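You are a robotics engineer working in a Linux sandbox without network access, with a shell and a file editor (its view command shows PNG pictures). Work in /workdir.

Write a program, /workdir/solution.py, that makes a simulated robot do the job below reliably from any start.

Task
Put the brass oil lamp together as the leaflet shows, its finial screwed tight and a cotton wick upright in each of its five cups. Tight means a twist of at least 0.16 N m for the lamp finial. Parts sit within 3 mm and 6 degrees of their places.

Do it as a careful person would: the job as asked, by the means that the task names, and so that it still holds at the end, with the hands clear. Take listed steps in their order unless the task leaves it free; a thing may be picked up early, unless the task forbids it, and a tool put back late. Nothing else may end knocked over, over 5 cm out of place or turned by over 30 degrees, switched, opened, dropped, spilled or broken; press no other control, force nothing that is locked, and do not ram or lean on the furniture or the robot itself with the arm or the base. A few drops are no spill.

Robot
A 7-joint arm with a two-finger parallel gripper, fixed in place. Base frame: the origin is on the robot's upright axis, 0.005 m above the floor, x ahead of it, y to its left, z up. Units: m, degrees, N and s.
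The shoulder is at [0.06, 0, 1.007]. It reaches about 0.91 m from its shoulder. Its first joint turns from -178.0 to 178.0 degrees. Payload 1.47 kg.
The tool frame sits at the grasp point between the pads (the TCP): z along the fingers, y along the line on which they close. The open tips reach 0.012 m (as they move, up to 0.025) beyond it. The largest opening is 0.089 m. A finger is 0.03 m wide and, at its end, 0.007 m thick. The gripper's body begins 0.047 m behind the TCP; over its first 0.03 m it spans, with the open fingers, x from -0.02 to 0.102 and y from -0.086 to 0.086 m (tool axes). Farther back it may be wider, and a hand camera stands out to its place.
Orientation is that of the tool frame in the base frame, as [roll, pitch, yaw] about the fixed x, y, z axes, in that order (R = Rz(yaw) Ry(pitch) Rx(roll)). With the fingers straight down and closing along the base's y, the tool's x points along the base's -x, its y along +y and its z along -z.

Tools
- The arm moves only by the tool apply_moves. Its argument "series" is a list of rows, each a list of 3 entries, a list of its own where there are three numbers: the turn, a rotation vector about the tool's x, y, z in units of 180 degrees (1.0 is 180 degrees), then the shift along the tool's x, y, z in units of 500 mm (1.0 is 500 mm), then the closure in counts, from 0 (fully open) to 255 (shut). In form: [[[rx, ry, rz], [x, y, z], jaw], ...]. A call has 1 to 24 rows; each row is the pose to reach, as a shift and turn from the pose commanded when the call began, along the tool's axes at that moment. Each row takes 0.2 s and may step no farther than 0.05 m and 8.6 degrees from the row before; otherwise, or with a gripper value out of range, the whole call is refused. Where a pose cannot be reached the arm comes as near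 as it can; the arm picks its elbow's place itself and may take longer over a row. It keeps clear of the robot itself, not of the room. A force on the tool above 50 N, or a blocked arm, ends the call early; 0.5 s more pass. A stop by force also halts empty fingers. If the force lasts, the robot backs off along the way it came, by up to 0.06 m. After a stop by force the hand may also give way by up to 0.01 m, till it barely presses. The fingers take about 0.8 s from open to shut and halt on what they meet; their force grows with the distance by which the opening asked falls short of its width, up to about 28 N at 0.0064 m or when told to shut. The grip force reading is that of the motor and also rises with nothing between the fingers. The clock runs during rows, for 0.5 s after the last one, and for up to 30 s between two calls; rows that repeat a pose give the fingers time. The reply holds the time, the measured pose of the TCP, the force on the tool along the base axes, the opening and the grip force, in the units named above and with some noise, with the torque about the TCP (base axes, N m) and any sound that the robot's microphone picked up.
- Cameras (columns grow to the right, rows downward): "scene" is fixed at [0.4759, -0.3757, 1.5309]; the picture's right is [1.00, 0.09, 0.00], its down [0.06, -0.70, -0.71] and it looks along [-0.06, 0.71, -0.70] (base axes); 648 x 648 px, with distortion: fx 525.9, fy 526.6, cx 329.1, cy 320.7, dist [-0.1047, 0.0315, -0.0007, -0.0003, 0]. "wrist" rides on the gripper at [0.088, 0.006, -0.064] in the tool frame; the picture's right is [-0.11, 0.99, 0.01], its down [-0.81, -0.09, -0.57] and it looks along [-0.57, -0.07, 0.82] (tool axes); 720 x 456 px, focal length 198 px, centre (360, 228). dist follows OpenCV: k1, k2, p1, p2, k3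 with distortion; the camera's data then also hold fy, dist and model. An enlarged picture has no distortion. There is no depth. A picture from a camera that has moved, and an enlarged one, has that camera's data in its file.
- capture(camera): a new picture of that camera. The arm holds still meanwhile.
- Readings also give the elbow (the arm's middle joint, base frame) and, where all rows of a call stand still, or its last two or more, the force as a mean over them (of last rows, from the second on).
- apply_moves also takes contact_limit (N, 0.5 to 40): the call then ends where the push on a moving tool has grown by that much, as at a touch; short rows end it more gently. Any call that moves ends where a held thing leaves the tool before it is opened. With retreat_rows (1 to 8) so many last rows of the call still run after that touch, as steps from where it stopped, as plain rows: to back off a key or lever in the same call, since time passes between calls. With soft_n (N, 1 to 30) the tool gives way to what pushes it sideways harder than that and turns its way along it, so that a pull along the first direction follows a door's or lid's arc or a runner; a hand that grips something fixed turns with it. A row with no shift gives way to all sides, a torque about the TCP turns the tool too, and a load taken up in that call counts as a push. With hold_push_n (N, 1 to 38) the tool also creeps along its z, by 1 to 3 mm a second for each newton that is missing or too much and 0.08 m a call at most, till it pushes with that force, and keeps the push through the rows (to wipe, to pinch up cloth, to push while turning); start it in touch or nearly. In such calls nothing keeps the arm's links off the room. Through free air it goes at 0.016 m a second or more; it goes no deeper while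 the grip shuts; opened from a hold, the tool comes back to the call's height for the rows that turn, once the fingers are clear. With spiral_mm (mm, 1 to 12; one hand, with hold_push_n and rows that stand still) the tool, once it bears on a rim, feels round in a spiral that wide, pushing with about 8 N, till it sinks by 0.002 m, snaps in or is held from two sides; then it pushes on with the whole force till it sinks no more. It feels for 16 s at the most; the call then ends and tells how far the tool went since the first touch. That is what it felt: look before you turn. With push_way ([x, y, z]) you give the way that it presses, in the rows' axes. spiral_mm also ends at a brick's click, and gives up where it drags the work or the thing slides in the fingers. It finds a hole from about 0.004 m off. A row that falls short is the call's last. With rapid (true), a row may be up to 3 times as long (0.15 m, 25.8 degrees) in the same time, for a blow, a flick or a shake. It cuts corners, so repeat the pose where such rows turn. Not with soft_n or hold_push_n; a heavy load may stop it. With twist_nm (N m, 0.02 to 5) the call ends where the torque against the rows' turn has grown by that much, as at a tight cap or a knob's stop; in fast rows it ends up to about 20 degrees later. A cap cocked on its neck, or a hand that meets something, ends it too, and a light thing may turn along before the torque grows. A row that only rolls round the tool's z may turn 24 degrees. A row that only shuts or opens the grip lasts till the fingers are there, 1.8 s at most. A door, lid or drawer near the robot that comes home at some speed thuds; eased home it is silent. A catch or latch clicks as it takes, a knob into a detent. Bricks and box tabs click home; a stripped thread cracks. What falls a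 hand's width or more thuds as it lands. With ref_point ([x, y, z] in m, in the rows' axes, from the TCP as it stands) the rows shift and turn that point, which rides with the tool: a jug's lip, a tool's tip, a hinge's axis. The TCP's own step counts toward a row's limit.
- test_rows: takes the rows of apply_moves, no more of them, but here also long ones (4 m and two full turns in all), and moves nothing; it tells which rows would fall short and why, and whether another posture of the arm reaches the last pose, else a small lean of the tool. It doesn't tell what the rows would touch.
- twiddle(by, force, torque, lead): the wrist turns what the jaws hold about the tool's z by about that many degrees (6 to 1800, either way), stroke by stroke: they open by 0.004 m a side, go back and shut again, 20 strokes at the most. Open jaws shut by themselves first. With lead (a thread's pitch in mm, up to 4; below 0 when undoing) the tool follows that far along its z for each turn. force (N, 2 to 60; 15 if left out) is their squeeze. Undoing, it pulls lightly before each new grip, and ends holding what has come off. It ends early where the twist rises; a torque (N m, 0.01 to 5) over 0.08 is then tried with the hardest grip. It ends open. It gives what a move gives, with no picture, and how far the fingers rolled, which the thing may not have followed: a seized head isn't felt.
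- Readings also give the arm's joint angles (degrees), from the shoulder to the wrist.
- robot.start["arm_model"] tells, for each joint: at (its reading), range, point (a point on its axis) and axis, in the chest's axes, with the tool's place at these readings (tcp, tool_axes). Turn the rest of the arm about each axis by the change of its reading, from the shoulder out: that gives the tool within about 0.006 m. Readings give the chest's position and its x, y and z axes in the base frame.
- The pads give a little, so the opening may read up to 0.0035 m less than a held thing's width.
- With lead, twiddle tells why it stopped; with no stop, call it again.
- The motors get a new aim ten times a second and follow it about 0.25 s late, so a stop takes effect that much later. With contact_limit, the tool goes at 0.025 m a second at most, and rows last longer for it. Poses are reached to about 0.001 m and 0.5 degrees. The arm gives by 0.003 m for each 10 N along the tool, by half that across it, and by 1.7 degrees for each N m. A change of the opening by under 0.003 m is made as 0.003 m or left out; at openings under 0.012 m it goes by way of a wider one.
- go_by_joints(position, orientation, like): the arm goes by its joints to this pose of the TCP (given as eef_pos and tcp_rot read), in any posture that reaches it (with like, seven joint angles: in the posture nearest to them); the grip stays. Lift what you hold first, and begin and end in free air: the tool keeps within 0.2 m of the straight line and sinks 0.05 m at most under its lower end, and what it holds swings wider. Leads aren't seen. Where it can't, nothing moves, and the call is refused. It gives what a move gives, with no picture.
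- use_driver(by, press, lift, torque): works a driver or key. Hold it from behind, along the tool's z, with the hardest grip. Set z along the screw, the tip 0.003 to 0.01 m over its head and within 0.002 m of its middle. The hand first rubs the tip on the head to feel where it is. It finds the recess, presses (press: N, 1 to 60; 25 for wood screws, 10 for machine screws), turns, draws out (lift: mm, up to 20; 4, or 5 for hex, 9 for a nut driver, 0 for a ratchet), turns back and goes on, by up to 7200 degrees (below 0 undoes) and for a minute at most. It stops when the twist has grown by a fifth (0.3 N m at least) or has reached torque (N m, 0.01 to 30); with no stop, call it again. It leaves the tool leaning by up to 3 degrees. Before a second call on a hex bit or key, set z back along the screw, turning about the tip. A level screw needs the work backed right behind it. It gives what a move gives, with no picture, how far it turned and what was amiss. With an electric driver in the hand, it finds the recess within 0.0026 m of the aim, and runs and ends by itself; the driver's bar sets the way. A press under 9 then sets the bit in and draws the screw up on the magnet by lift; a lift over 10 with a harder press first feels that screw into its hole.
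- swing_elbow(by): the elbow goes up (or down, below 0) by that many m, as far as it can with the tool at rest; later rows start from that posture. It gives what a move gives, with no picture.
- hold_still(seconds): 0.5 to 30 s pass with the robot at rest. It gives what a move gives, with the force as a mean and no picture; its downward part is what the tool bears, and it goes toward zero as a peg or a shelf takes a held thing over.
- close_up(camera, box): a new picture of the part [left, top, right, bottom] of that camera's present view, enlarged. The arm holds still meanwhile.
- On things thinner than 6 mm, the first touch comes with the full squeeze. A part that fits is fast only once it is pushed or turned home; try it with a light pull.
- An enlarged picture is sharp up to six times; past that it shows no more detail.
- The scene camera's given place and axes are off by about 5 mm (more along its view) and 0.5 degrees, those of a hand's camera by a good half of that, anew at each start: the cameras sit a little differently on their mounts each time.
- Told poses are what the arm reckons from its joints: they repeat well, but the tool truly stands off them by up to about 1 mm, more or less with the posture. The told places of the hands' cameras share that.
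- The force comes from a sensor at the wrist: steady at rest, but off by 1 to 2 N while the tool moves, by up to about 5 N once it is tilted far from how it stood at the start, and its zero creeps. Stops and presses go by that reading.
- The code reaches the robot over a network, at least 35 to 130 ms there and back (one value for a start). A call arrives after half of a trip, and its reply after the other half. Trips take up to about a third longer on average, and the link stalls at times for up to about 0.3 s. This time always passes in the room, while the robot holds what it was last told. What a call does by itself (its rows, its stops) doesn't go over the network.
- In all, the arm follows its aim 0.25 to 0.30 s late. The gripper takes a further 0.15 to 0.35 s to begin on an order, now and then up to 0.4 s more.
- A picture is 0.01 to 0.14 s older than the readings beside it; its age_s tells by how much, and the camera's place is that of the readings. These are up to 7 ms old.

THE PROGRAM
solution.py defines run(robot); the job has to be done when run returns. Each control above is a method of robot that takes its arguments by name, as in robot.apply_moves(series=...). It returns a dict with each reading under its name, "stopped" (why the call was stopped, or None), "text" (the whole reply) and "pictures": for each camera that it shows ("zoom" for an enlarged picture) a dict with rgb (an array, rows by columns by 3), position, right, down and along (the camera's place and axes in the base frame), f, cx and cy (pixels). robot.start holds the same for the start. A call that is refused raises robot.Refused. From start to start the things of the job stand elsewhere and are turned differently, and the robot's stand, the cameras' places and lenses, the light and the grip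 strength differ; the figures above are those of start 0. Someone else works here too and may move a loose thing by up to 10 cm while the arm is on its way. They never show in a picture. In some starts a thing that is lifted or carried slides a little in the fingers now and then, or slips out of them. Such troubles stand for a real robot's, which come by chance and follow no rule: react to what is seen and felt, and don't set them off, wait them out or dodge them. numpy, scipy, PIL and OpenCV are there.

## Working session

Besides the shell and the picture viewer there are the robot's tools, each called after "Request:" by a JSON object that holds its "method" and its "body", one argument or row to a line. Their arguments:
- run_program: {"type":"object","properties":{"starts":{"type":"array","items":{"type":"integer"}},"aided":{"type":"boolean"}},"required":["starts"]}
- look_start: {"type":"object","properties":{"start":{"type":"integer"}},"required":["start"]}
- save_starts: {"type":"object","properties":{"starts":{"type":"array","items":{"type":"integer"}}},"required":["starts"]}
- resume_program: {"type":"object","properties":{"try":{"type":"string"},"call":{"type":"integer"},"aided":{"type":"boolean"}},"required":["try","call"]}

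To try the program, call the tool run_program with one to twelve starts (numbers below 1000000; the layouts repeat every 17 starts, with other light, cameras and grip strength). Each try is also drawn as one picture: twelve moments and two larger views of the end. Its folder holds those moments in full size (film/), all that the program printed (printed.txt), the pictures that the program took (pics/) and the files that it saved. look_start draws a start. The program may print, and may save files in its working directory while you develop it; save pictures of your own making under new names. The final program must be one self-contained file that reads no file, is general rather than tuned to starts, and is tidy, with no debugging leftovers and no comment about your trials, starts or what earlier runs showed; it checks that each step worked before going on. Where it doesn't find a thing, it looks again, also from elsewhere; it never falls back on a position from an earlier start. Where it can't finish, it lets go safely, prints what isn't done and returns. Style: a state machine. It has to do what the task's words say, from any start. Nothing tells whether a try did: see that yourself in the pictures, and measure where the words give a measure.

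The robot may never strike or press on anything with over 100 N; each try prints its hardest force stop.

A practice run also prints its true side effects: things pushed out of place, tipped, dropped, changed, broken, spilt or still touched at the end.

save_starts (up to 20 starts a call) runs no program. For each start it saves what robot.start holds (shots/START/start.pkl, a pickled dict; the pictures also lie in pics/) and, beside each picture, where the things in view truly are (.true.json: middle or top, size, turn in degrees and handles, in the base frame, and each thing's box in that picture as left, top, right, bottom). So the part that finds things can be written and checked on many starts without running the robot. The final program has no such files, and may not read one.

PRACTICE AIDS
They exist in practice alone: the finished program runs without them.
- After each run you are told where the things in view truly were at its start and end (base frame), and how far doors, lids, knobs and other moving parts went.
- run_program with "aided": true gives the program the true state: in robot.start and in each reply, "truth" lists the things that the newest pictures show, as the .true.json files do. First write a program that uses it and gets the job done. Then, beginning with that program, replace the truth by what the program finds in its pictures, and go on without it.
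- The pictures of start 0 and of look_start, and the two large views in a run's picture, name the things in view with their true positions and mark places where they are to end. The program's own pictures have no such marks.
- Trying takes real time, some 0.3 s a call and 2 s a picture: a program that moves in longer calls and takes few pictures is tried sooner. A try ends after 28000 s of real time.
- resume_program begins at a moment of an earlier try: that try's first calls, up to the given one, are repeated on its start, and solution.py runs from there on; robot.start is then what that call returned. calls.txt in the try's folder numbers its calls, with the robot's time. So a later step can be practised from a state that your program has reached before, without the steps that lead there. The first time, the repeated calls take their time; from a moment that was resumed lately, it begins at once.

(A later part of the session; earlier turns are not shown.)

```bash
cd /workdir && wc -l src/*.py && cat src/a_head.py src/b_shapes.py src/c_view.py
```

```text
  112 src/a_head.py
  346 src/b_shapes.py
  160 src/c_view.py
  118 src/d_fit.py
  208 src/e_arm.py
  229 src/f_plan.py
  106 src/g_table.py
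  184 src/h_find.py
  208 src/i_scout.py
  211 src/j_skills.py
  158 src/k_job.py
 2040 total
"""Assembles the brass oil lamp: stem parts, oil dish, finial and five wicks.

Every part is a body of revolution, so its pose is measured by fitting its outline to the
edges in enlarged pictures of the hand camera. Grips are chosen by testing a model of the
hand against all that was seen. A state machine (class Job) takes the parts one by one.
Lengths are in metres and angles in radians unless a name or comment says otherwise.
"""
import copy
import itertools
from collections import Counter
from dataclasses import dataclass, field, replace
from functools import cached_property, lru_cache

import cv2
import numpy as np
from scipy import ndimage
from scipy.linalg import block_diag
from scipy.optimize import least_squares, linear_sum_assignment
from scipy.spatial.transform import Rotation

MM = 0.001
DEG = np.pi / 180
UP = np.array([0.0, 0.0, 1.0])
LEVEL = np.array([1.0, 1.0, 0.0])


# ---------------------------------------------------------------- geometry

def norm(v):
    return np.linalg.norm(v, axis=-1)


def dot(a, b):
    return (a * b).sum(-1)


def unit(v):
    v = np.asarray(v, float)
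    return v / np.maximum(norm(v), 1e-12)[..., None]


def turn(rotation_vector):
    return cv2.Rodrigues(np.asarray(rotation_vector, float))[0]


def turn_vector(matrix):
    return Rotation.from_matrix(matrix).as_rotvec()


def angle_between(a, b):
    return float(np.arccos(np.clip(unit(a) @ unit(b), -1, 1)))


def heading(azimuth):
    return np.array([np.cos(azimuth), np.sin(azimuth), 0.0])


def swing(a, b):
    """The shortest rotation that takes direction a to direction b."""
    pivot = np.cross(a, b)
    if norm(pivot) < 1e-9:
        pivot = np.cross(a, np.roll(a, 1) + [0.3, 0.5, 0.0])
    return turn(unit(pivot) * angle_between(a, b))


def spread(counts):
    """For so many samples on each element: the element's index and the share along it."""
    index = np.repeat(np.arange(len(counts)), counts)
    return index, (np.arange(len(index)) - (np.cumsum(counts) - counts)[index] + 0.5) / counts[index]


def ring(centre, radius):
    return np.array([centre + radius * heading(azimuth) for azimuth in np.arange(0, 360, 30) * DEG])


def tool_axes(azimuth, lean):
    """Fingers down, camera toward azimuth; a positive lean then raises the camera."""
    x = heading(azimuth)
    return np.column_stack([x, np.cross(-UP, x), -UP]) @ turn([0, lean, 0])


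@dataclass(frozen=True, eq=False)
class Pose:
    p: np.ndarray
    R: np.ndarray = field(default_factory=lambda: np.eye(3))

    def __matmul__(self, other):
        return Pose(self.p + self.R @ other.p, self.R @ other.R)

    def inverse(self):
        return Pose(-self.R.T @ self.p, self.R.T)

    def out(self, points):
        return np.asarray(points) @ self.R.T + self.p

    def into(self, points):
        return (np.asarray(points) - self.p) @ self.R

    def shifted(self, shift):
        return Pose(self.p + shift, self.R)

    def turned(self, matrix, about):
        return Pose(about + matrix @ (self.p - about), matrix @ self.R)

    def at_height(self, z):
        return Pose(np.array([self.p[0], self.p[1], z]), self.R)

    def toward(self, other, share):
        return Pose(self.p + share * (other.p - self.p),
                    self.R @ turn(share * turn_vector(self.R.T @ other.R)))


# ---------------------------------------------------------------- shapes of the parts and the hand

class Lathe:
    """A body of revolution; its profile is a counter-clockwise list of (radius, height) in mm."""

    def __init__(self, profile, offset=(0, 0, 0)):
        self.offset = np.array(offset, float) * MM
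        self.corner = np.array(profile, float) * MM
        step = np.roll(self.corner, -1, 0) - self.corner
        self.length = norm(step)
        self.along = unit(step)
        self.normal = self.along[:, ::-1] * [1, -1]
        before = np.roll(self.along, 1, 0)
        self.bend = np.arctan2(before[:, 0] * self.along[:, 1] - before[:, 1] * self.along[:, 0],
                               (before * self.along).sum(1))

    def placed(self, offset):
        lathe = copy.copy(self)
        lathe.offset = offset
        return lathe

    def _spun(self, profile_points, angles):
        r, z = profile_points.T
        return np.column_stack([r * np.cos(angles), r * np.sin(angles), z])

    def edges(self, eye, spacing):
        """Points, tangents and outward normals of the rims and flanks that could show from eye."""
        eye = eye - self.offset
        reach, bearing = np.hypot(eye[0], eye[1]), np.arctan2(eye[1], eye[0])
        swell = self.normal[:, 0] * reach
        level = self.normal[:, 1] * eye[2] - (self.normal * self.corner).sum(1)

        radii = self.corner[:, 0]
        i, share = spread(np.maximum(2 * np.pi * radii / spacing, np.minimum(radii * 8 / MM, 28)).astype(int))
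        angle = 2 * np.pi * share
        after = swell[i] * np.cos(angle) + level[i]
        before = swell[i - 1] * np.cos(angle) + level[i - 1]
        keep = (((after * before < 0) & (self.bend[i] > 0))
                | ((after > 0) & (before > 0) & (abs(self.bend[i]) > 38 * DEG)))
        i, angle, after, before = i[keep], angle[keep] + bearing, after[keep], before[keep]
        blend = unit(self.normal[i] * abs(before)[:, None] + self.normal[i - 1] * abs(after)[:, None])
        rims = (self._spun(self.corner[i], angle),
                np.column_stack([-np.sin(angle), np.cos(angle), 0 * angle]), self._spun(blend, angle))

        grazed = (swell > abs(level)) * np.round(self.length / spacing).astype(int)
        i, share = spread(grazed)
        angle = np.arccos(-level[i] / swell[i])
        on_flank = self.corner[i] + self.along[i] * (share * self.length[i])[:, None]
        flanks = [tuple(self._spun(v, bearing + side * angle) for v in (on_flank, self.along[i], self.normal[i]))
                  for side in (1, -1)]
        points, tangents, normals = (np.vstack(v) for v in zip(rims, *flanks))
        return points + self.offset, tangents, normals

    def crossings(self, points, rays):
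        """Whether each ray meets the body ahead of its point, and whether behind it."""
        p, d = (points - self.offset)[:, :, None], rays[:, :, None]
        nr, nz = self.normal.T
        dd = d[:, 0] ** 2 + d[:, 1] ** 2
        pd = p[:, 0] * d[:, 0] + p[:, 1] * d[:, 1]
        pp = p[:, 0] ** 2 + p[:, 1] ** 2
        k, m = (self.normal * self.corner).sum(1) - nz * p[:, 2], nz * d[:, 2]
        square = nr ** 2 * (pd ** 2 - dd * pp) + 2 * pd * k * m + dd * k ** 2 + pp * m ** 2
        root = nr * np.sqrt(np.maximum(square, 0))
        ahead = behind = False
        for side in (1, -1):
            t = (side * root - nr ** 2 * pd - k * m) / (nr ** 2 * dd - m ** 2 + 1e-15)
            r = np.sqrt(np.maximum(pp + 2 * pd * t + dd * t * t, 0)) - self.corner[:, 0]
            z = p[:, 2] + t * d[:, 2] - self.corner[:, 1]
            run = r * self.along[:, 0] + z * self.along[:, 1]
            hit = (run >= 0) & (run <= self.length) & (abs(r * nr + z * nz) < 1e-6)
            ahead, behind = ahead | (hit & (t > 0)).any(1), behind | (hit & (t < 0)).any(1)
        return ahead, behind

    def cloud(self, spacing):
        i, share = spread(np.floor(self.length / spacing).astype(int))
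        rings = np.vstack([self.corner, self.corner[i] + self.along[i] * (share * self.length[i])[:, None]])
        i, share = spread(np.ceil(2 * np.pi * rings[:, 0] / spacing).astype(int))
        return self._spun(rings[i], 2 * np.pi * share) + self.offset


@dataclass(eq=False)
class Shape:
    """A kind of part at its nominal size, standing on the origin."""
    name: str
    lathes: list
    bands: tuple = ()          # where the pads may take it: (lowest, highest, diameter) in mm
    tilts: tuple = (0,)        # degrees from upright at which it is likely to rest
    odd_tilts: tuple = tuple(range(18, 181, 18))
    lying: float = 90          # its tilt when it lies on its side
    reversible: bool = False   # alike at both ends
    roughness: float = 0.3 * MM
    pale: bool = False

    @cached_property
    def cloud(self):
        return np.vstack([lathe.cloud(3 * MM) for lathe in self.lathes])

    @cached_property
    def height(self):
        return self.cloud[:, 2].max()

    @cached_property
    def silhouette(self):
        """Heights, closely spaced, and the greatest radius of the main body at each."""
        heights = np.arange(0.25 * MM, self.height, 0.5 * MM)
        (r0, z0), (r1, z1) = self.lathes[0].corner.T, np.roll(self.lathes[0].corner, 1, 0).T
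        share = (heights[:, None] - z0) / (z1 - z0 + 1e-12)
        return np.array([heights, np.where((share >= 0) & (share <= 1), r0 + share * (r1 - r0), 0).max(1)])

    @cached_property
    def radius(self):
        return norm(self.cloud[:, :2]).max()

    @cached_property
    def extent(self):
        return norm(self.cloud - UP * self.height / 2).max()


def bored(outside):
    height = outside[-1][1]
    return Lathe([(4.5, 0.8), (5.3, 0), *outside, (5.3, height), (4.5, height - 0.8)])


SEAT_HEIGHT = 30.5 * MM        # top of the foot's dome
ROD_RADIUS = 4 * MM
CUP_CIRCLE = 56.8 * MM
CUP_FLOOR = 13 * MM
CUP_RIM = 19.5 * MM
CUP_PLACES = np.array([CUP_CIRCLE * heading(k * 72 * DEG) for k in range(5)])

FOOT = Shape("foot", [Lathe([(0, 0), (74, 0), (86.1, 13), (82.7, 15), (72.2, 5), (54, 5), (51, 14.5), (40, 24),
                             (28, 30.5), (3.9, 30.5), (3.9, 225.5), (3, 228), (0, 228)])])
BELL = Shape("bell", [bored([(28, 0), (28, 9), (22, 14), (15, 24), (13, 34)])], ((0, 9, 56),), lying=121)
WIDE = Shape("wide collar", [bored([(15, 0), (26, 3), (26, 12), (15, 15)])], ((3, 12, 52),), reversible=True)
VASE = Shape("vase", [bored([(14, 0), (20, 7.5), (21.8, 16.6), (19.4, 26.8), (12, 42), (11, 55)])],
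             ((43, 55, 23), (13, 20, 43.2)), lying=105)
NARROW = Shape("narrow collar", [bored([(12, 0), (18, 3), (18, 12), (12, 15)])], ((3, 12, 36),), reversible=True)
NECK = Shape("neck", [bored([(14, 0), (14, 4), (9.4, 9), (9.4, 21), (14, 26), (14, 30)])],
             ((0, 30, 28),), reversible=True)
DISH = Shape("oil dish",
             [bored([(22, 0), (38, 6), (47.1, 18.4), (44.8, 20), (36, 10), (16.8, 5), (10, 9.5), (10, 36)])]
             + [Lathe([(0, 8), (9, 8), (13.1, 12), (13.1, 19.5), (10.1, 19.5), (9.7, 13), (0, 13)], place / MM)
                for place in CUP_PLACES], ((16, 36, 20),), odd_tilts=(15,))
FINIAL = Shape("finial", [Lathe([(0, 14), (4.2, 14), (4.2, 0.8), (5, 0), (10.8, 0), (10.8, 4.2), (14.2, 7.9),
                                 (14.05, 19), (6.7, 23.8), (9.9, 30.5), (9.3, 34.3), (3.7, 43), (0.8, 52), (0, 52)])],
               ((8, 19, 28.5),), (0, 85, 105), (20, 40, 55, 70, 125))
WICK = Shape("wick", [Lathe([(0, 0), (6.2, 0), (7.6, 3.2), (8, 7.4), (7.5, 13.2), (3, 18.2), (1.7, 23), (0.9, 29),
                             (0, 29)])], ((3, 13.2, 15.5),), (0, 100), (), 97, roughness=0.55 * MM, pale=True)
STEM = (BELL, WIDE, VASE, NARROW, NECK)


@dataclass(frozen=True, eq=False)
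class Thing:
    shape: Shape
    pose: Pose
    scale: float
    support: float = 0.0       # share of its outline that the pictures confirmed

    @property
    def axis(self):
        return self.pose.R[:, 2]

    @property
    def height(self):
        return self.shape.height * self.scale

    @property
    def extent(self):
        return self.shape.extent * self.scale

    @property
    def radius(self):
        return self.shape.radius * self.scale

    @property
    def roughness(self):
        return self.shape.roughness

    @property
    def pale(self):
        return self.shape.pale

    @property
    def middle(self):
        return self.pose.p + self.axis * self.height / 2

    @property
    def top(self):
        return self.pose.p + self.axis * self.height

    @property
    def tilt(self):
        return angle_between(self.axis, UP)

    @cached_property
    def cloud(self):
        return self.pose.out(self.shape.cloud * self.scale)

    def at(self, pose):
        return replace(self, pose=pose)

    def flipped(self):
        return self.at(self.pose.turned(turn(self.pose.R[:, 0] * np.pi), self.middle))

    def resting(self, place, tilt=0.0, azimuth=0.0):
        """The same thing with its middle over place and its lowest point at the height of place."""
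        posed = self.at(Pose(place, turn(UP * azimuth) @ turn([0, tilt, 0])))
        shift = place - [*posed.middle[:2], posed.cloud[:, 2].min()]
        return self.at(posed.pose.shifted(shift))

    def crossings(self, points, rays):
        points, rays = self.pose.into(points) / self.scale, rays @ self.pose.R
        return np.any([lathe.crossings(points, rays) for lathe in self.shape.lathes], 0)

    def edges(self, eye, spacing):
        """Its edges in sight from eye: points, outward directions across the line of sight,
        and which of the points lie on the silhouette."""
        local_eye = self.pose.into(eye) / self.scale
        points, tangents, normals = (np.vstack(v) for v in zip(
            *(lathe.edges(local_eye, spacing) for lathe in self.shape.lathes)))
        points, normals = self.pose.out(points * self.scale), normals @ self.pose.R.T
        rays = unit(eye - points)
        across = unit(np.cross(tangents @ self.pose.R.T, rays))
        across *= np.where((across * normals).sum(1) < 0, -1, 1)[:, None]
        hidden, backed = self.crossings(points + 0.1 * MM * normals, rays)
        return points[~hidden], across[~hidden], ~backed[~hidden]

    def swelling(self, points, across):
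        """How far edge points move across as it grows."""
        return dot(points - self.middle, across)[:, None]

    def grown(self, growth):
        return replace(self, pose=self.pose.shifted(-self.axis * self.height / 2 * growth[0]),
                       scale=self.scale * (1 + growth[0]))


@dataclass(frozen=True, eq=False)
class Slab:
    """A flat rectangle: the top of a board, or the leaflet. It is fitted to pictures like a Thing."""
    pose: Pose
    half: np.ndarray
    ruling: tuple = ()         # printed lines as (x, y, x, y), in shares of half
    pale: bool = False
    support: float = 0.0
    roughness = 1.2 * MM
    RIM = ((-1, -1, 1, -1), (1, -1, 1, 1), (1, 1, -1, 1), (-1, 1, -1, -1))

    @property
    def middle(self):
        return self.pose.p

    @property
    def radius(self):
        return norm(self.half)

    def points(self, shares):
        return self.pose.p + (np.asarray(shares) * self.half) @ self.pose.R[:, :2].T

    @property
    def corners(self):
        return self.points(np.array(self.RIM)[:, :2])

    @cached_property
    def cloud(self):
        grid = np.meshgrid(*(np.linspace(-1, 1, int(h / (2 * MM)) + 2) for h in self.half))
        return self.points(np.dstack(grid).reshape(-1, 2))

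    def at(self, pose):
        return replace(self, pose=pose)

    def inset(self, points):
        return (self.half - abs(self.pose.into(points)[..., :2])).min(-1)

    def crossings(self, points, rays):
        run = -self.pose.into(points)[:, 2] / (rays @ self.pose.R[:, 2] + 1e-12)
        hit = self.inset(points + run[:, None] * rays) > 0
        return hit & (run > 0), hit & (run < 0)

    def edges(self, eye, spacing):
        ends = self.points(np.reshape(self.RIM + self.ruling, (-1, 2, 2)))
        lines = ends[:, 1] - ends[:, 0]
        i, share = spread((norm(lines) / spacing).astype(int))
        points = ends[i, 0] + share[:, None] * lines[i]
        return points, unit(np.cross(lines[i], eye - points)), i < len(self.RIM)

    def swelling(self, points, across):
        return (self.pose.into(points) * (across @ self.pose.R))[:, :2]

    def grown(self, growth):
        return replace(self, half=self.half * (1 + growth))


FULL_OPENING = 0.0888
PAD_HALF_WIDTH = 15.5 * MM


def fingertip(opening):
    """How far the fingertips reach beyond the TCP; the fingers swing on 55 mm links."""
    return np.sqrt(0.055 ** 2 - (opening / 2 - 0.0089) ** 2) - 0.030


class Hand:
    """The hand at a given opening, as boxes in the tool frame; the two pads come first."""

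    def __init__(self, opening):
        gap, tip = opening / 2 / MM, fingertip(opening) / MM
        finger = [((-15.5, gap, tip - 41), (15.5, gap + 7, tip)),
                  ((-9, gap + 6, tip - 41), (9, gap + 15, tip - 7)),
                  ((-15, gap, tip - 62), (15, gap + 26, tip - 37)),
                  ((-8, gap + 15, -88), (8, max(gap + 43, 62), tip - 55))]
        spans = [np.array(span) * [1, side, 1] for span in finger for side in (1, -1)]
        spans += [np.array(span) for span in (((-24, -58, -85), (30, 58, -47)),
                                              ((-38, -58, -250), (38, 58, -85)),
                                              ((-57, -24, -121), (-30, 24, -82)))]
        self.boxes = [(Pose(span.mean(0) * MM), abs(span[1] - span[0]) / 2 * MM) for span in spans]
        slant = turn([0, -33 * DEG, 0])
        self.boxes += [(Pose(np.array([58, 0, -107]) * MM, slant), np.array([30, 8, 6]) * MM),
                       (Pose(np.array([92.5, 0, -82]) * MM, slant), np.array([14, 16, 14]) * MM)]

    @staticmethod
    def _skin(boxes, spacing):
        clouds = []
        for pose, half in boxes:
            grid = np.stack(np.meshgrid(*(np.linspace(-1, 1, int(2 * h / spacing) + 2) for h in half)), -1)
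            clouds.append(pose.out(grid[abs(grid).max(-1) == 1] * half))
        return np.vstack(clouds)

    @cached_property
    def fingers(self):
        return np.vstack([self._skin(self.boxes[:4], 8 * MM), self._skin(self.boxes[4:6], 12 * MM)])

    @cached_property
    def body(self):
        return np.vstack([self._skin(self.boxes[9:10], 24 * MM), self._skin(self.boxes[6:9] + self.boxes[10:], 15 * MM)])

    def hides(self, points, eye):
        """Which points (tool frame) the fingers or the body hide from eye."""
        hidden = np.zeros(len(points), bool)
        for pose, half in self.boxes[:9]:
            start, ray = pose.into(eye), points - eye + 1e-12
            a, b = (-half - start) / ray, (half - start) / ray
            enter, leave = np.minimum(a, b).max(1), np.maximum(a, b).min(1)
            hidden |= (enter < leave) & (enter < 1) & (leave > 0)
        return hidden


# ---------------------------------------------------------------- pictures

@dataclass(frozen=True, eq=False)
class View:
    """A picture with its camera; tool, opening and held (in the tool frame) are set for the hand camera only."""
    rgb: np.ndarray
    pose: Pose
    focal: np.ndarray
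    centre: np.ndarray
    tool: Pose = None
    opening: float = FULL_OPENING
    held: Thing = None
    valid: np.ndarray = None
    WAYS = 8                   # directions into which edges are sorted

    @staticmethod
    def of(picture):
        axes = np.column_stack([picture[k] for k in ("right", "down", "along")])
        pose = Pose(np.array(picture["position"], float), Rotation.from_matrix(axes).as_matrix())
        view = View(np.asarray(picture["rgb"], np.uint8), pose,
                    np.array([picture["f"], picture.get("fy") or picture["f"]], float),
                    np.array([picture["cx"], picture["cy"]], float) - 0.5)
        if picture.get("dist") is None:
            return view
        return replace(view, rgb=cv2.undistort(view.rgb, view.lens_matrix, np.array(picture["dist"], float)))

    @property
    def size(self):
        return np.array(self.rgb.shape[1::-1])

    @property
    def lens_matrix(self):
        return np.array([[self.focal[0], 0, self.centre[0]], [0, self.focal[1], self.centre[1]], [0, 0, 1]])

    def project(self, points):
        local = self.pose.into(points)
        return local[..., :2] / np.maximum(local[..., 2:], 1e-4) * self.focal + self.centre

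    def rays(self, pixels):
        flat = (np.asarray(pixels, float) - self.centre) / self.focal
        return unit(np.concatenate([flat, np.ones_like(flat[..., :1])], -1)) @ self.pose.R.T

    def on_level(self, pixels, z):
        rays = self.rays(pixels)
        return self.pose.p + rays * (z - self.pose.p[2]) / np.minimum(rays[..., 2:], -1e-3)

    def shows(self, points):
        pixels = self.project(points)
        inside = ((pixels > 2) & (pixels < self.size - 3)).all(1)
        if self.valid is not None:
            inside &= sample(self.valid, pixels[None])[0] > 254
        if self.tool is not None:
            inside &= ~Hand(self.opening).hides(self.tool.into(points), self.tool.into(self.pose.p))
        if self.held is not None:
            inside &= ~self.held.at(self.tool @ self.held.pose).crossings(points, unit(self.pose.p - points))[0]
        return inside

    def from_tool(self):
        """The same view in the tool frame, for measuring what the hand holds."""
        return replace(self, pose=self.tool.inverse() @ self.pose, tool=Pose(np.zeros(3)), held=None)

    def facing(self, point, radius, pixel):
        """The part round a point as a camera aimed at it would see it, with pixels of that size there."""
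        sight = point - self.pose.p
        axes = swing(self.pose.R[:, 2], unit(sight)) @ self.pose.R
        side = 2 * int(radius / pixel) + 1
        focal, centre = np.full(2, norm(sight) / pixel), np.full(2, side // 2, float)
        flat = (np.dstack(np.meshgrid(np.arange(side), np.arange(side))) - centre) / focal
        source = self.project(np.dstack([flat, np.ones((side, side))]) @ axes.T + self.pose.p)
        shrink = norm(source[side // 2, side // 2 + 1] - source[side // 2, side // 2])
        rgb = cv2.GaussianBlur(self.rgb, (0, 0), 0.4 * min(shrink, 10)) if shrink > 1.3 else self.rgb
        whole = np.full(self.rgb.shape[:2], 255, np.uint8) if self.valid is None else self.valid
        valid = cv2.erode(sample(whole, source, cv2.BORDER_CONSTANT), np.ones((5, 5), np.uint8))
        return replace(self, rgb=sample(rgb, source), pose=Pose(self.pose.p, axes), focal=focal, centre=centre,
                       valid=valid)

    @cached_property
    def gradients(self):
        """Slopes of brightness and of two colour contrasts along columns and rows, in units of their noise."""
        light = cv2.GaussianBlur((self.rgb / np.float32(255)) ** 1.7, (0, 0), 1.0)
        level = cv2.GaussianBlur(light, (0, 0), 5.0) + 0.07
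        mix = np.float32([[1 / 3, 1 / 3, 1 / 3], [0.5, 0.5, -1], [1, -1, 0]])
        gx, gy = (cv2.transform(cv2.Sobel(light, cv2.CV_32F, *order, scale=1 / 8) / level, mix)
                  for order in ((1, 0), (0, 1)))
        gx, gy = gx - shading(gx), gy - shading(gy)
        slopes = np.hypot(gx, gy)
        slopes = slopes[self.valid > 0] if self.valid is not None and self.valid.any() else slopes.reshape(-1, 3)
        noise = np.median(slopes[::3], 0) + np.float32(0.0012)
        return gx / noise, gy / noise

    @cached_property
    def warmth(self):
        """From 0 where the picture is pale like cotton or paper to 1 where it is like brass or wood."""
        red, _, blue = cv2.split(cv2.blur(self.rgb, (3, 3)).astype(np.float32))
        return np.clip(((red - blue) / (red + blue + 8) - 0.14 + 0.003 * np.maximum(red - 210, 0)) / 0.1, 0, 1)

    @cached_property
    def _edge_maps(self):
        maps = []
        for way in np.arange(self.WAYS, dtype=np.float32) * np.float32(np.pi / self.WAYS):
            strength, share = edge_evidence(*self.gradients, np.cos(way), np.sin(way))
            beside = np.round(1.2 * np.array([np.sin(way), np.cos(way)])).astype(int)
            crest = strength >= np.maximum(np.roll(strength, beside, (0, 1)), np.roll(strength, -beside, (0, 1)))
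            maps.append((255 * share * crest).astype(np.uint8))
        return {-1: np.dstack(maps)}

    def edge_maps(self, tolerance):
        """For each pixel and direction, how clear an edge there is within so many pixels (0 to 255)."""
        if tolerance not in self._edge_maps:
            near, far = (cv2.dilate(self._edge_maps[-1], disc(2 * k + 1)) for k in ((tolerance + 1) // 2, tolerance + 1))
            self._edge_maps[tolerance] = np.pad((near // 2 + far // 2)[1:-1, 1:-1], ((1, 1), (1, 1), (0, 0)))
        return self._edge_maps[tolerance]

    def cells(self, points, shifts):
        """The flat index of the pixel on which each point falls after each shift."""
        x, y, z = (np.add.outer(shift, point, dtype=np.float32) for shift, point in zip(
            self.lens_matrix @ self.pose.R.T @ shifts.T, self.lens_matrix @ self.pose.into(points).T))
        z = np.maximum(z, 1e-3)
        column, row = (np.clip(v / z + 0.5, 0, int(size) - 1).astype(np.int32) for v, size in zip((x, y), self.size))
        return row * int(self.size[0]) + column


def stitched(tiles, camera, size):
    """One picture of that size for the camera, from overlapping ones that were taken at its place."""
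    size = tuple(int(side) for side in size)
    rgb, valid, gains = np.zeros(size[::-1] + (3,), np.float32), np.zeros(size[::-1], np.uint8), []
    for tile in tiles:
        warp = camera.lens_matrix @ camera.pose.R.T @ tile.pose.R @ np.linalg.inv(tile.lens_matrix)
        covered = cv2.warpPerspective(np.full(tile.rgb.shape[:2], 255, np.uint8), warp, size) == 255
        part = cv2.warpPerspective(cv2.GaussianBlur(tile.rgb.astype(np.float32), (0, 0), 0.6), warp, size)
        shared = covered & (valid > 0)
        gains.append(np.median((rgb[shared] + 1) / (part[shared] + 1), 0) if shared.any() else np.ones(3))
        rgb[covered], valid[covered] = part[covered] * gains[-1], 255
    return replace(camera, rgb=cv2.convertScaleAbs(rgb / np.percentile(gains, 75, 0)), valid=valid)


def shading(slopes):
    """The part of a picture's slopes that comes from soft shadows rather than from edges."""
    coarse = cv2.medianBlur(cv2.resize(slopes, None, fx=1 / 3, fy=1 / 3, interpolation=cv2.INTER_AREA), 5)
    return cv2.resize(coarse, slopes.shape[1::-1])


def edge_evidence(gx, gy, nx, ny):
    """How strong an edge the slopes gx, gy show across the normal nx, ny, and the same as a share from 0 to 1."""
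    strength, stray = (np.sqrt(np.einsum("...i,...i", v, v)) for v in (gx * nx + gy * ny, gy * nx - gx * ny))
    aligned = np.maximum(strength - 1.5 * stray, 0) ** 2
    return strength, aligned / (aligned + 9)


def sample(image, pixels, border=cv2.BORDER_REPLICATE):
    pixels = np.clip(pixels, -1e4, 1e4).astype(np.float32)
    if pixels.size == 0:
        return np.zeros(pixels.shape[:2] + image.shape[2:], image.dtype)
    return cv2.remap(image, pixels[..., 0], pixels[..., 1], cv2.INTER_LINEAR, borderMode=border)


def disc(diameter):
    return cv2.getStructuringElement(cv2.MORPH_ELLIPSE, (diameter, diameter))
```

```bash
cd /workdir && cat src/d_fit.py src/e_arm.py
```

```text
# ---------------------------------------------------------------- fitting outlines to pictures

def measure_edges(thing, view, reach, hidden_by=(), slip=0.0):
    """Outline points, their outward directions, how far out the picture's edge lies, and how sure that is."""
    pixel = norm(thing.middle - view.pose.p) / view.focal[0]
    spacing = max(1.0 * MM, min(thing.radius / 25, 5 * pixel))
    points, across, outer = thing.edges(view.pose.p, spacing)
    shown = view.shows(points)
    for other in hidden_by:
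        shown &= ~other.crossings(points, unit(view.pose.p - points))[0]
    worth = np.where(outer, 1.0, 0.5)
    points, across, worth, whole = points[shown], across[shown], worth[shown], worth.sum(keepdims=True)
    step = 0.7 * pixel
    count = int(1.8 * reach / step) + 3
    offsets = np.arange(-count, count + 1) * step
    pixels = view.project(points[:, None] + slip + across[:, None] * offsets[:, None])
    normals = unit(pixels[:, -1] - pixels[:, 0]).T[..., None, None]
    strength, share = edge_evidence(*(sample(g, pixels) for g in view.gradients), *normals)
    left, middle, right = strength[:, :-2], strength[:, 1:-1], strength[:, 2:]
    peaks = ((middle > left) & (middle >= right)) * share[:, 1:-1]
    rank = peaks * middle ** 0.3 * np.exp(-0.5 * (offsets[1:-1] / reach) ** 2)
    best = np.arange(len(points)), rank.argmax(1)
    curve = np.minimum(left[best] - 2 * middle[best] + right[best], -1e-6)
    found = offsets[1:-1][best[1]] + step * np.clip(0.5 * (left[best] - right[best]) / curve, -1, 1)
    return points, across, found, peaks[best], worth, whole


def robust_step(jacobian, found, weight, reach, leeway, drift):
    """The change of the unknowns that best explains the found offsets, outliers aside."""
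    step = np.zeros(len(leeway))
    for _ in range(5):
        trust = weight / (1 + ((found - jacobian @ step) / (0.4 * reach)) ** 2) ** 2 / (1.5 * MM) ** 2
        step = np.linalg.solve((jacobian.T * trust) @ jacobian + np.diag(leeway ** -2.0),
                               jacobian.T @ (trust * found) - drift / leeway ** 2)
    return step


def pose_jacobian(thing, points, across):
    return np.hstack([across, np.cross(points - thing.middle, across), thing.swelling(points, across)])


def stepped(thing, step):
    return thing.at(thing.pose.turned(turn(step[3:6]), thing.middle).shifted(step[:3])).grown(step[6:])


def fit(thing, views, reach=2.5 * MM, shift=20 * MM, tilt=30 * DEG, size=0.0, hidden_by=(), slack=0.002, in_sight=0.0):
    """Moves a thing onto its edges. shift, tilt and size say how far it may plausibly be off, slack by
    what angle the views may disagree, and in_sight what share of it has to show for full support."""
    drift, finest, slips = 0.0, thing.roughness, np.zeros((len(views), 3))
    slack = np.repeat([slack * norm(thing.middle - view.pose.p) * (len(views) > 1) for view in views], 3)
    for reach in np.geomspace(reach, 2 * finest, 5).tolist() + [2 * finest]:
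        edges = [measure_edges(thing, view, reach, hidden_by, slip) for view, slip in zip(views, slips)]
        points, across, found, sure, worth, whole = (np.concatenate(v) for v in zip(*edges))
        if len(points) < 15:
            return replace(thing, support=0.0)
        jacobian = pose_jacobian(thing, points, across)
        leeway = np.full(jacobian.shape[1], size)
        leeway[:3], leeway[3:6] = shift, tilt
        jacobian = np.hstack([jacobian, block_diag(*(edge[1] for edge in edges))])
        step = robust_step(jacobian, found, sure * worth, reach, np.append(leeway, slack) + 1e-7, drift)
        thing, slips, drift = stepped(thing, step[:len(leeway)]), slips + step[len(leeway):].reshape(-1, 3), drift + step
    agreed = sure * np.exp(-0.5 * ((found - jacobian @ step) / finest) ** 2)
    return replace(thing, support=float(agreed @ worth / max(worth.sum(), in_sight * whole.sum())))


def sweep(thing, views, span, step, lifts=(0.0,), apart_from=()):
    """Shifts a thing over a level grid to where its outline and colour agree best with the pictures."""
    ticks = np.arange(-span, span + step / 2, step)
    shifts = np.stack(np.meshgrid(ticks, ticks, lifts), -1).reshape(-1, 3)
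    body, outline, warmth = thing.cloud[::len(thing.cloud) // 17], 0.0, 0.0
    for view in views:
        points, across, outer = thing.edges(view.pose.p, thing.radius / 5)
        normals = view.project(points + MM * across) - view.project(points)
        way = np.round(np.arctan2(normals[:, 1], normals[:, 0]) / np.pi * View.WAYS).astype(np.int32) % View.WAYS
        worth = np.where(outer, 1.0, 0.5).astype(np.float32)
        maps = view.edge_maps(round(0.6 * step * view.focal[0] / norm(thing.middle - view.pose.p)))
        outline += maps.ravel()[view.cells(points, shifts) * View.WAYS + way] @ worth / worth.sum() / 255 / len(views)
        warmth += view.warmth.ravel()[view.cells(body, shifts)].mean(1) / len(views)
    score = outline * np.minimum(1.3 * (1 - warmth if thing.pale else warmth), 1)
    for other in apart_from:
        score *= norm((thing.middle + shifts - other.middle)[:, :2]) > 11 * MM
    return replace(thing, pose=thing.pose.shifted(shifts[score.argmax()]), support=float(score.max()))


def likeliest(things, count=None):
    ranked = sorted(things, key=lambda thing: -thing.support)
    return ranked[0] if count is None else ranked[:count]


def fit_mount(sightings):
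    """From one upright thing, fitted apart at several viewpoints, finds its place and size together with
    the error in the hand camera's told place. sightings holds a (thing, views) pair for each viewpoint."""
    marks = []
    for seen, views in sightings:
        points, across, found, sure, worth, _ = (np.concatenate(v) for v in zip(
            *(measure_edges(seen, view, 0.8 * MM) for view in views)))
        camera = views[0].pose
        marks.append((camera, Pose(seen.pose.p, swing(UP, seen.axis)).into(points) / seen.scale,
                      camera.into(points + across * found[:, None]), across @ camera.R,
                      sure * worth * np.exp(-0.5 * (found / (0.6 * MM)) ** 2)))
    mount, arm = [3 * MM, 3 * MM, 6 * MM] + [0.3 * DEG] * 3, [0.4 * MM] * 3 + [0.05 * DEG] * 3
    leeway = np.array([0.1, 0.1, 0.1, 1e-5, 1e-5, 1e-5, 0.1] + mount + arm * len(marks))
    thing, drift = sightings[0][0].at(Pose(sightings[0][0].pose.p)), np.zeros(len(leeway))
    for _ in range(3):
        blocks = []
        for (told, on_thing, in_camera, across, weight), error in zip(marks, drift[7:13] + drift[13:].reshape(-1, 6)):
            camera, points = told @ Pose(error[:3], turn(error[3:])), thing.pose.out(on_thing * thing.scale)
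            by_camera = -np.hstack([across, np.cross(camera.into(points), across)])
            across = across @ camera.R.T
            blocks.append((np.hstack([pose_jacobian(thing, points, across), by_camera]), by_camera,
                           dot(camera.out(in_camera) - points, across), weight))
        common, own, found, weight = zip(*blocks)
        step = robust_step(np.hstack([np.vstack(common), block_diag(*own)]), np.concatenate(found),
                           np.concatenate(weight), 1.0, leeway, drift)
        thing, drift = stepped(thing, step[:7]), drift + step
    return thing, Pose(drift[7:10], turn(drift[10:13]))


# ---------------------------------------------------------------- the arm

class Setback(Exception):
    """A step did not work out; the job looks again and retries."""


class Refusal(Setback):
    """The robot turned a call down and didn't move."""


def pose_of(reading):
    return Pose(np.array(reading["eef_pos"], float),
                Rotation.from_euler("xyz", reading["tcp_rot"], degrees=True).as_matrix())


class Kinematics:
    """The arm's model, solved with the elbow kept up."""

    def __init__(self, start):
        model, chest = start["arm_model"], np.array(start["chest position"])
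        self.zero = np.radians(model["at"])
        self.points, self.axes = np.array(model["point"]) + chest, unit(model["axis"])
        self.tool = Pose(np.array(model["tcp"]) + chest, pose_of(start).R)
        tool, points = self.forward(np.zeros(7))
        self.shoulder = points[1]
        self.upper_arm, self.forearm = points[3] - points[1], points[5] - points[3]
        self.wrist = tool.into(points[5])

    def bearing(self, point):
        return np.arctan2(point[..., 1] - self.shoulder[1], point[..., 0] - self.shoulder[0])

    def reach(self, point):
        return norm((point - self.shoulder)[..., :2])

    def forward(self, joints):
        """The tool's pose and a point on each joint's axis."""
        R, shift, points = np.eye(3), np.zeros(3), []
        for point, axis, angle in zip(self.points, self.axes, joints - self.zero):
            points.append(R @ point + shift)
            R = R @ turn(axis * angle)
            shift = points[-1] - R @ point
        return Pose(shift, R) @ self.tool, np.array(points)

    def postures(self, poses, near=None):
        """For each pose of the tool: joint angles, their strain (infinite if out of reach) and points
        along wrist and forearm. It takes the most relaxed posture, or the one closest to near."""
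        p = np.array([pose.p for pose in poses])[:, None]
        x, y, z = np.array([pose.R for pose in poses]).transpose(2, 0, 1)[:, :, None]
        j7 = np.radians(np.arange(-165.5, 166, 3))[:, None]
        hinge = -np.sin(j7) * x - np.cos(j7) * y
        wrist = p + self.wrist[2] * z + self.wrist[0] * (np.cos(j7) * x - np.sin(j7) * y)
        a, b, c = norm(self.upper_arm), norm(self.forearm), norm(wrist - self.shoulder)
        slope = np.arctan2(self.reach(wrist), wrist[..., 2] - self.shoulder[2])
        j1 = self.bearing(wrist)
        j2 = slope - np.arccos(np.clip((a * a + c * c - b * b) / (2 * a * c), -1, 1))
        pitch = slope + np.arccos(np.clip((b * b + c * c - a * a) / (2 * b * c), -1, 1))
        j2, pitch = j2 - np.arctan2(*self.upper_arm[::2]), pitch - np.arctan2(*self.forearm[::2])
        along = np.dstack([np.sin(pitch) * np.cos(j1), np.sin(pitch) * np.sin(j1), np.cos(pitch)])
        level = np.dstack([-np.sin(j1), np.cos(j1), 0 * j1])
        j5 = np.arctan2(dot(np.cross(level, hinge), along), dot(level, hinge))
        j6 = np.arctan2(dot(np.cross(along, z), hinge), dot(along, z))
        joints = np.dstack([j1, j2, 0 * j1, pitch - j2, j5, j6, 0 * j1 + j7.T])
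        skew = dot(along, hinge)
        solved = np.pad(skew[:, 1:] * skew[:, :-1] <= 0, ((0, 0), (0, 1)))
        strain = np.where(solved, self.strain(joints), np.inf)
        rank = strain if near is None else norm(joints - np.reshape(near, (-1, 1, 7))) + 1e-3 * strain
        best = np.arange(len(p)), rank.argmin(1)
        wrist, hinge, along = wrist[best], hinge[best], along[best]
        links = [wrist + side * hinge for side in (-0.035, 0.035)] + [wrist - k * 0.06 * along for k in range(5)]
        return joints[best], strain[best], np.stack(links, 1)

    @staticmethod
    def strain(joints):
        """Grows as the wrist nears its limits or the arm is stretched out or folded up."""
        j1, j2, _, j4, j5, j6, j7 = np.moveaxis(np.degrees(joints), -1, 0)
        allowed = (abs(j1) < 165) & (abs(j2) < 105) & (j4 > 38) & (j4 < 165) & (abs(j5) < 160) & (j6 > -80) & (j6 < 150)
        return np.where(allowed, (j5 / 120) ** 4 + (j7 / 135) ** 6 + (np.maximum(60 - j4, 0) / 20) ** 2
                        + (np.maximum(j4 - 145, 0) / 12) ** 2 + np.exp(-(j6 / 20) ** 2), np.inf)


class Arm:
    """Moves the robot to poses in the base frame and takes pictures."""

    def __init__(self, robot):
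        self.robot, self.reading = robot, robot.start
        self.model = Kinematics(robot.start)
        self.aim, self.jaw = self.pose, 0
        self.held = None           # the thing in the fingers, in the tool frame
        self.lens = View.of(robot.start["pictures"]["wrist"])
        self.told_mount = self.pose.inverse() @ self.lens.pose
        self.mount_error = Pose(np.zeros(3))

    @property
    def pose(self):
        return pose_of(self.reading)

    @property
    def joints(self):
        return np.radians(self.reading["joint angles"])

    @property
    def opening(self):
        return self.reading["opening"]

    @property
    def mount(self):
        return self.told_mount @ self.mount_error

    def call(self, control, **arguments):
        try:
            reply = getattr(self.robot, control)(**arguments)
        except self.robot.Refused as refusal:
            raise Refusal(f"{control} was refused: {refusal}") from refusal
        if "eef_pos" in reply:
            self.reading = {**self.reading, **reply}
        if reply.get("stopped"):
            self.aim = self.pose
            if "left the tool" in reply["stopped"]:
                self.held = None
                raise Setback("a part slipped out of the fingers")
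        return reply

    def rows(self, poses):
        steps = [self.aim.inverse() @ pose for pose in poses]
        return [[(turn_vector(step.R) / np.pi).tolist(), (step.p / 0.5).tolist(), self.jaw] for step in steps]

    def follow(self, poses, **options):
        """Runs through the poses, one a row. Returns False if a touch ended the move."""
        for first in range(0, len(poses), 24):
            batch = poses[first:first + 24]
            reply = self.call("apply_moves", series=self.rows(batch), **options)
            if reply["stopped"]:
                return False
            if "out of reach" in reply["text"]:
                self.aim = self.pose
                raise Setback("a pose is out of reach")
            self.aim = batch[-1]
        return True

    @staticmethod
    def paced(path, speed):
        """The rows that run along a path of poses at that speed."""
        rows = np.cumsum([0] + [max(norm(b.p - a.p) / (0.2 * speed), norm(turn_vector(a.R.T @ b.R)) / (8 * DEG), 1e-6)
                                for a, b in zip(path, path[1:])])
        marks = np.interp(np.linspace(0, rows[-1], int(rows[-1]) + 2)[1:-1], rows, np.arange(len(path)))
        return [path[int(mark)].toward(path[int(mark) + 1], mark % 1) for mark in marks] + [path[-1]]

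    def move(self, *path, speed=0.2):
        if not self.follow(self.paced([self.aim, *path], speed) + [path[-1]]):
            raise Setback(f"a move ended early: {self.reading['stopped']}")

    def feel(self, goal, force, speed=0.025):
        """Moves slowly toward goal; returns False if it touched something first."""
        return self.follow(self.paced([self.aim, goal], speed), contact_limit=force)

    def swing_to(self, goal, joints):
        reply = self.call("go_by_joints", position=goal.p.tolist(), like=np.degrees(joints).tolist(),
                          orientation=Rotation.from_matrix(goal.R).as_euler("xyz", degrees=True).tolist())
        if reply["stopped"]:
            raise Setback("the arm met something")
        self.aim = goal

    def set_opening(self, opening):
        self.jaw = int(np.clip(round(255 * (1 - opening / FULL_OPENING)), 0, 255))
        self.follow([self.aim])

    def rest(self):
        """Waits for a moment; returns the mean force on the tool."""
        reply = self.call("hold_still", seconds=0.5)
        return np.array(reply.get("mean force", reply["contact_force"]))

    def hand_view(self, picture):
        view = View.of(picture)
        return replace(view, pose=view.pose @ self.mount_error, tool=view.pose @ self.told_mount.inverse(),
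                       opening=self.opening, held=self.held)

    def wide_view(self):
        return self.hand_view(self.call("capture", camera="wrist")["pictures"]["wrist"])

    def enlarged(self, middle, zoom):
        half = self.lens.size / 2 / zoom
        middle = np.clip(middle, half, self.lens.size - half)
        box = np.concatenate([middle - half, middle + half]).round().astype(int).tolist()
        return self.hand_view(self.call("close_up", camera="wrist", box=box)["pictures"]["zoom"])

    def photograph(self, points, margin, least_zoom=1.3):
        """An enlarged hand picture of the points and a margin round them, pieced together if need be."""
        lens = replace(self.lens, pose=self.pose @ self.mount)
        around = unit([step for step in itertools.product((-1, 0, 1), repeat=3) if any(step)])
        pixels = lens.project((np.reshape(points, (-1, 1, 3)) + margin * around).reshape(-1, 3))
        low, high = np.clip([pixels.min(0), pixels.max(0)], 0, lens.size)
        span = np.maximum(high - low, 1)
        counts = np.ceil(span * least_zoom / lens.size).astype(int)
        zoom = min(6, 0.95 * (counts * lens.size / span).min())
        tiles = [self.enlarged(low + span * np.add(cell, 0.5) / counts, zoom) for cell in np.ndindex(*counts)]
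        if len(tiles) == 1:
            return tiles[0]
        zoom = min(zoom, 4)
        return stitched(tiles, replace(tiles[0], focal=lens.focal * zoom, centre=(lens.centre - low) * zoom), span * zoom)

    def viewpoint(self, eye, target, azimuth=None):
        """The tool's pose that puts the camera at eye with the target clear of the fingers."""
        azimuth = self.model.bearing(eye) if azimuth is None else azimuth
        sight = target - eye
        R = tool_axes(azimuth, 17 * DEG + np.arctan2(sight @ heading(azimuth), -sight[2]))
        return Pose(eye - R @ self.mount.p, R)
```

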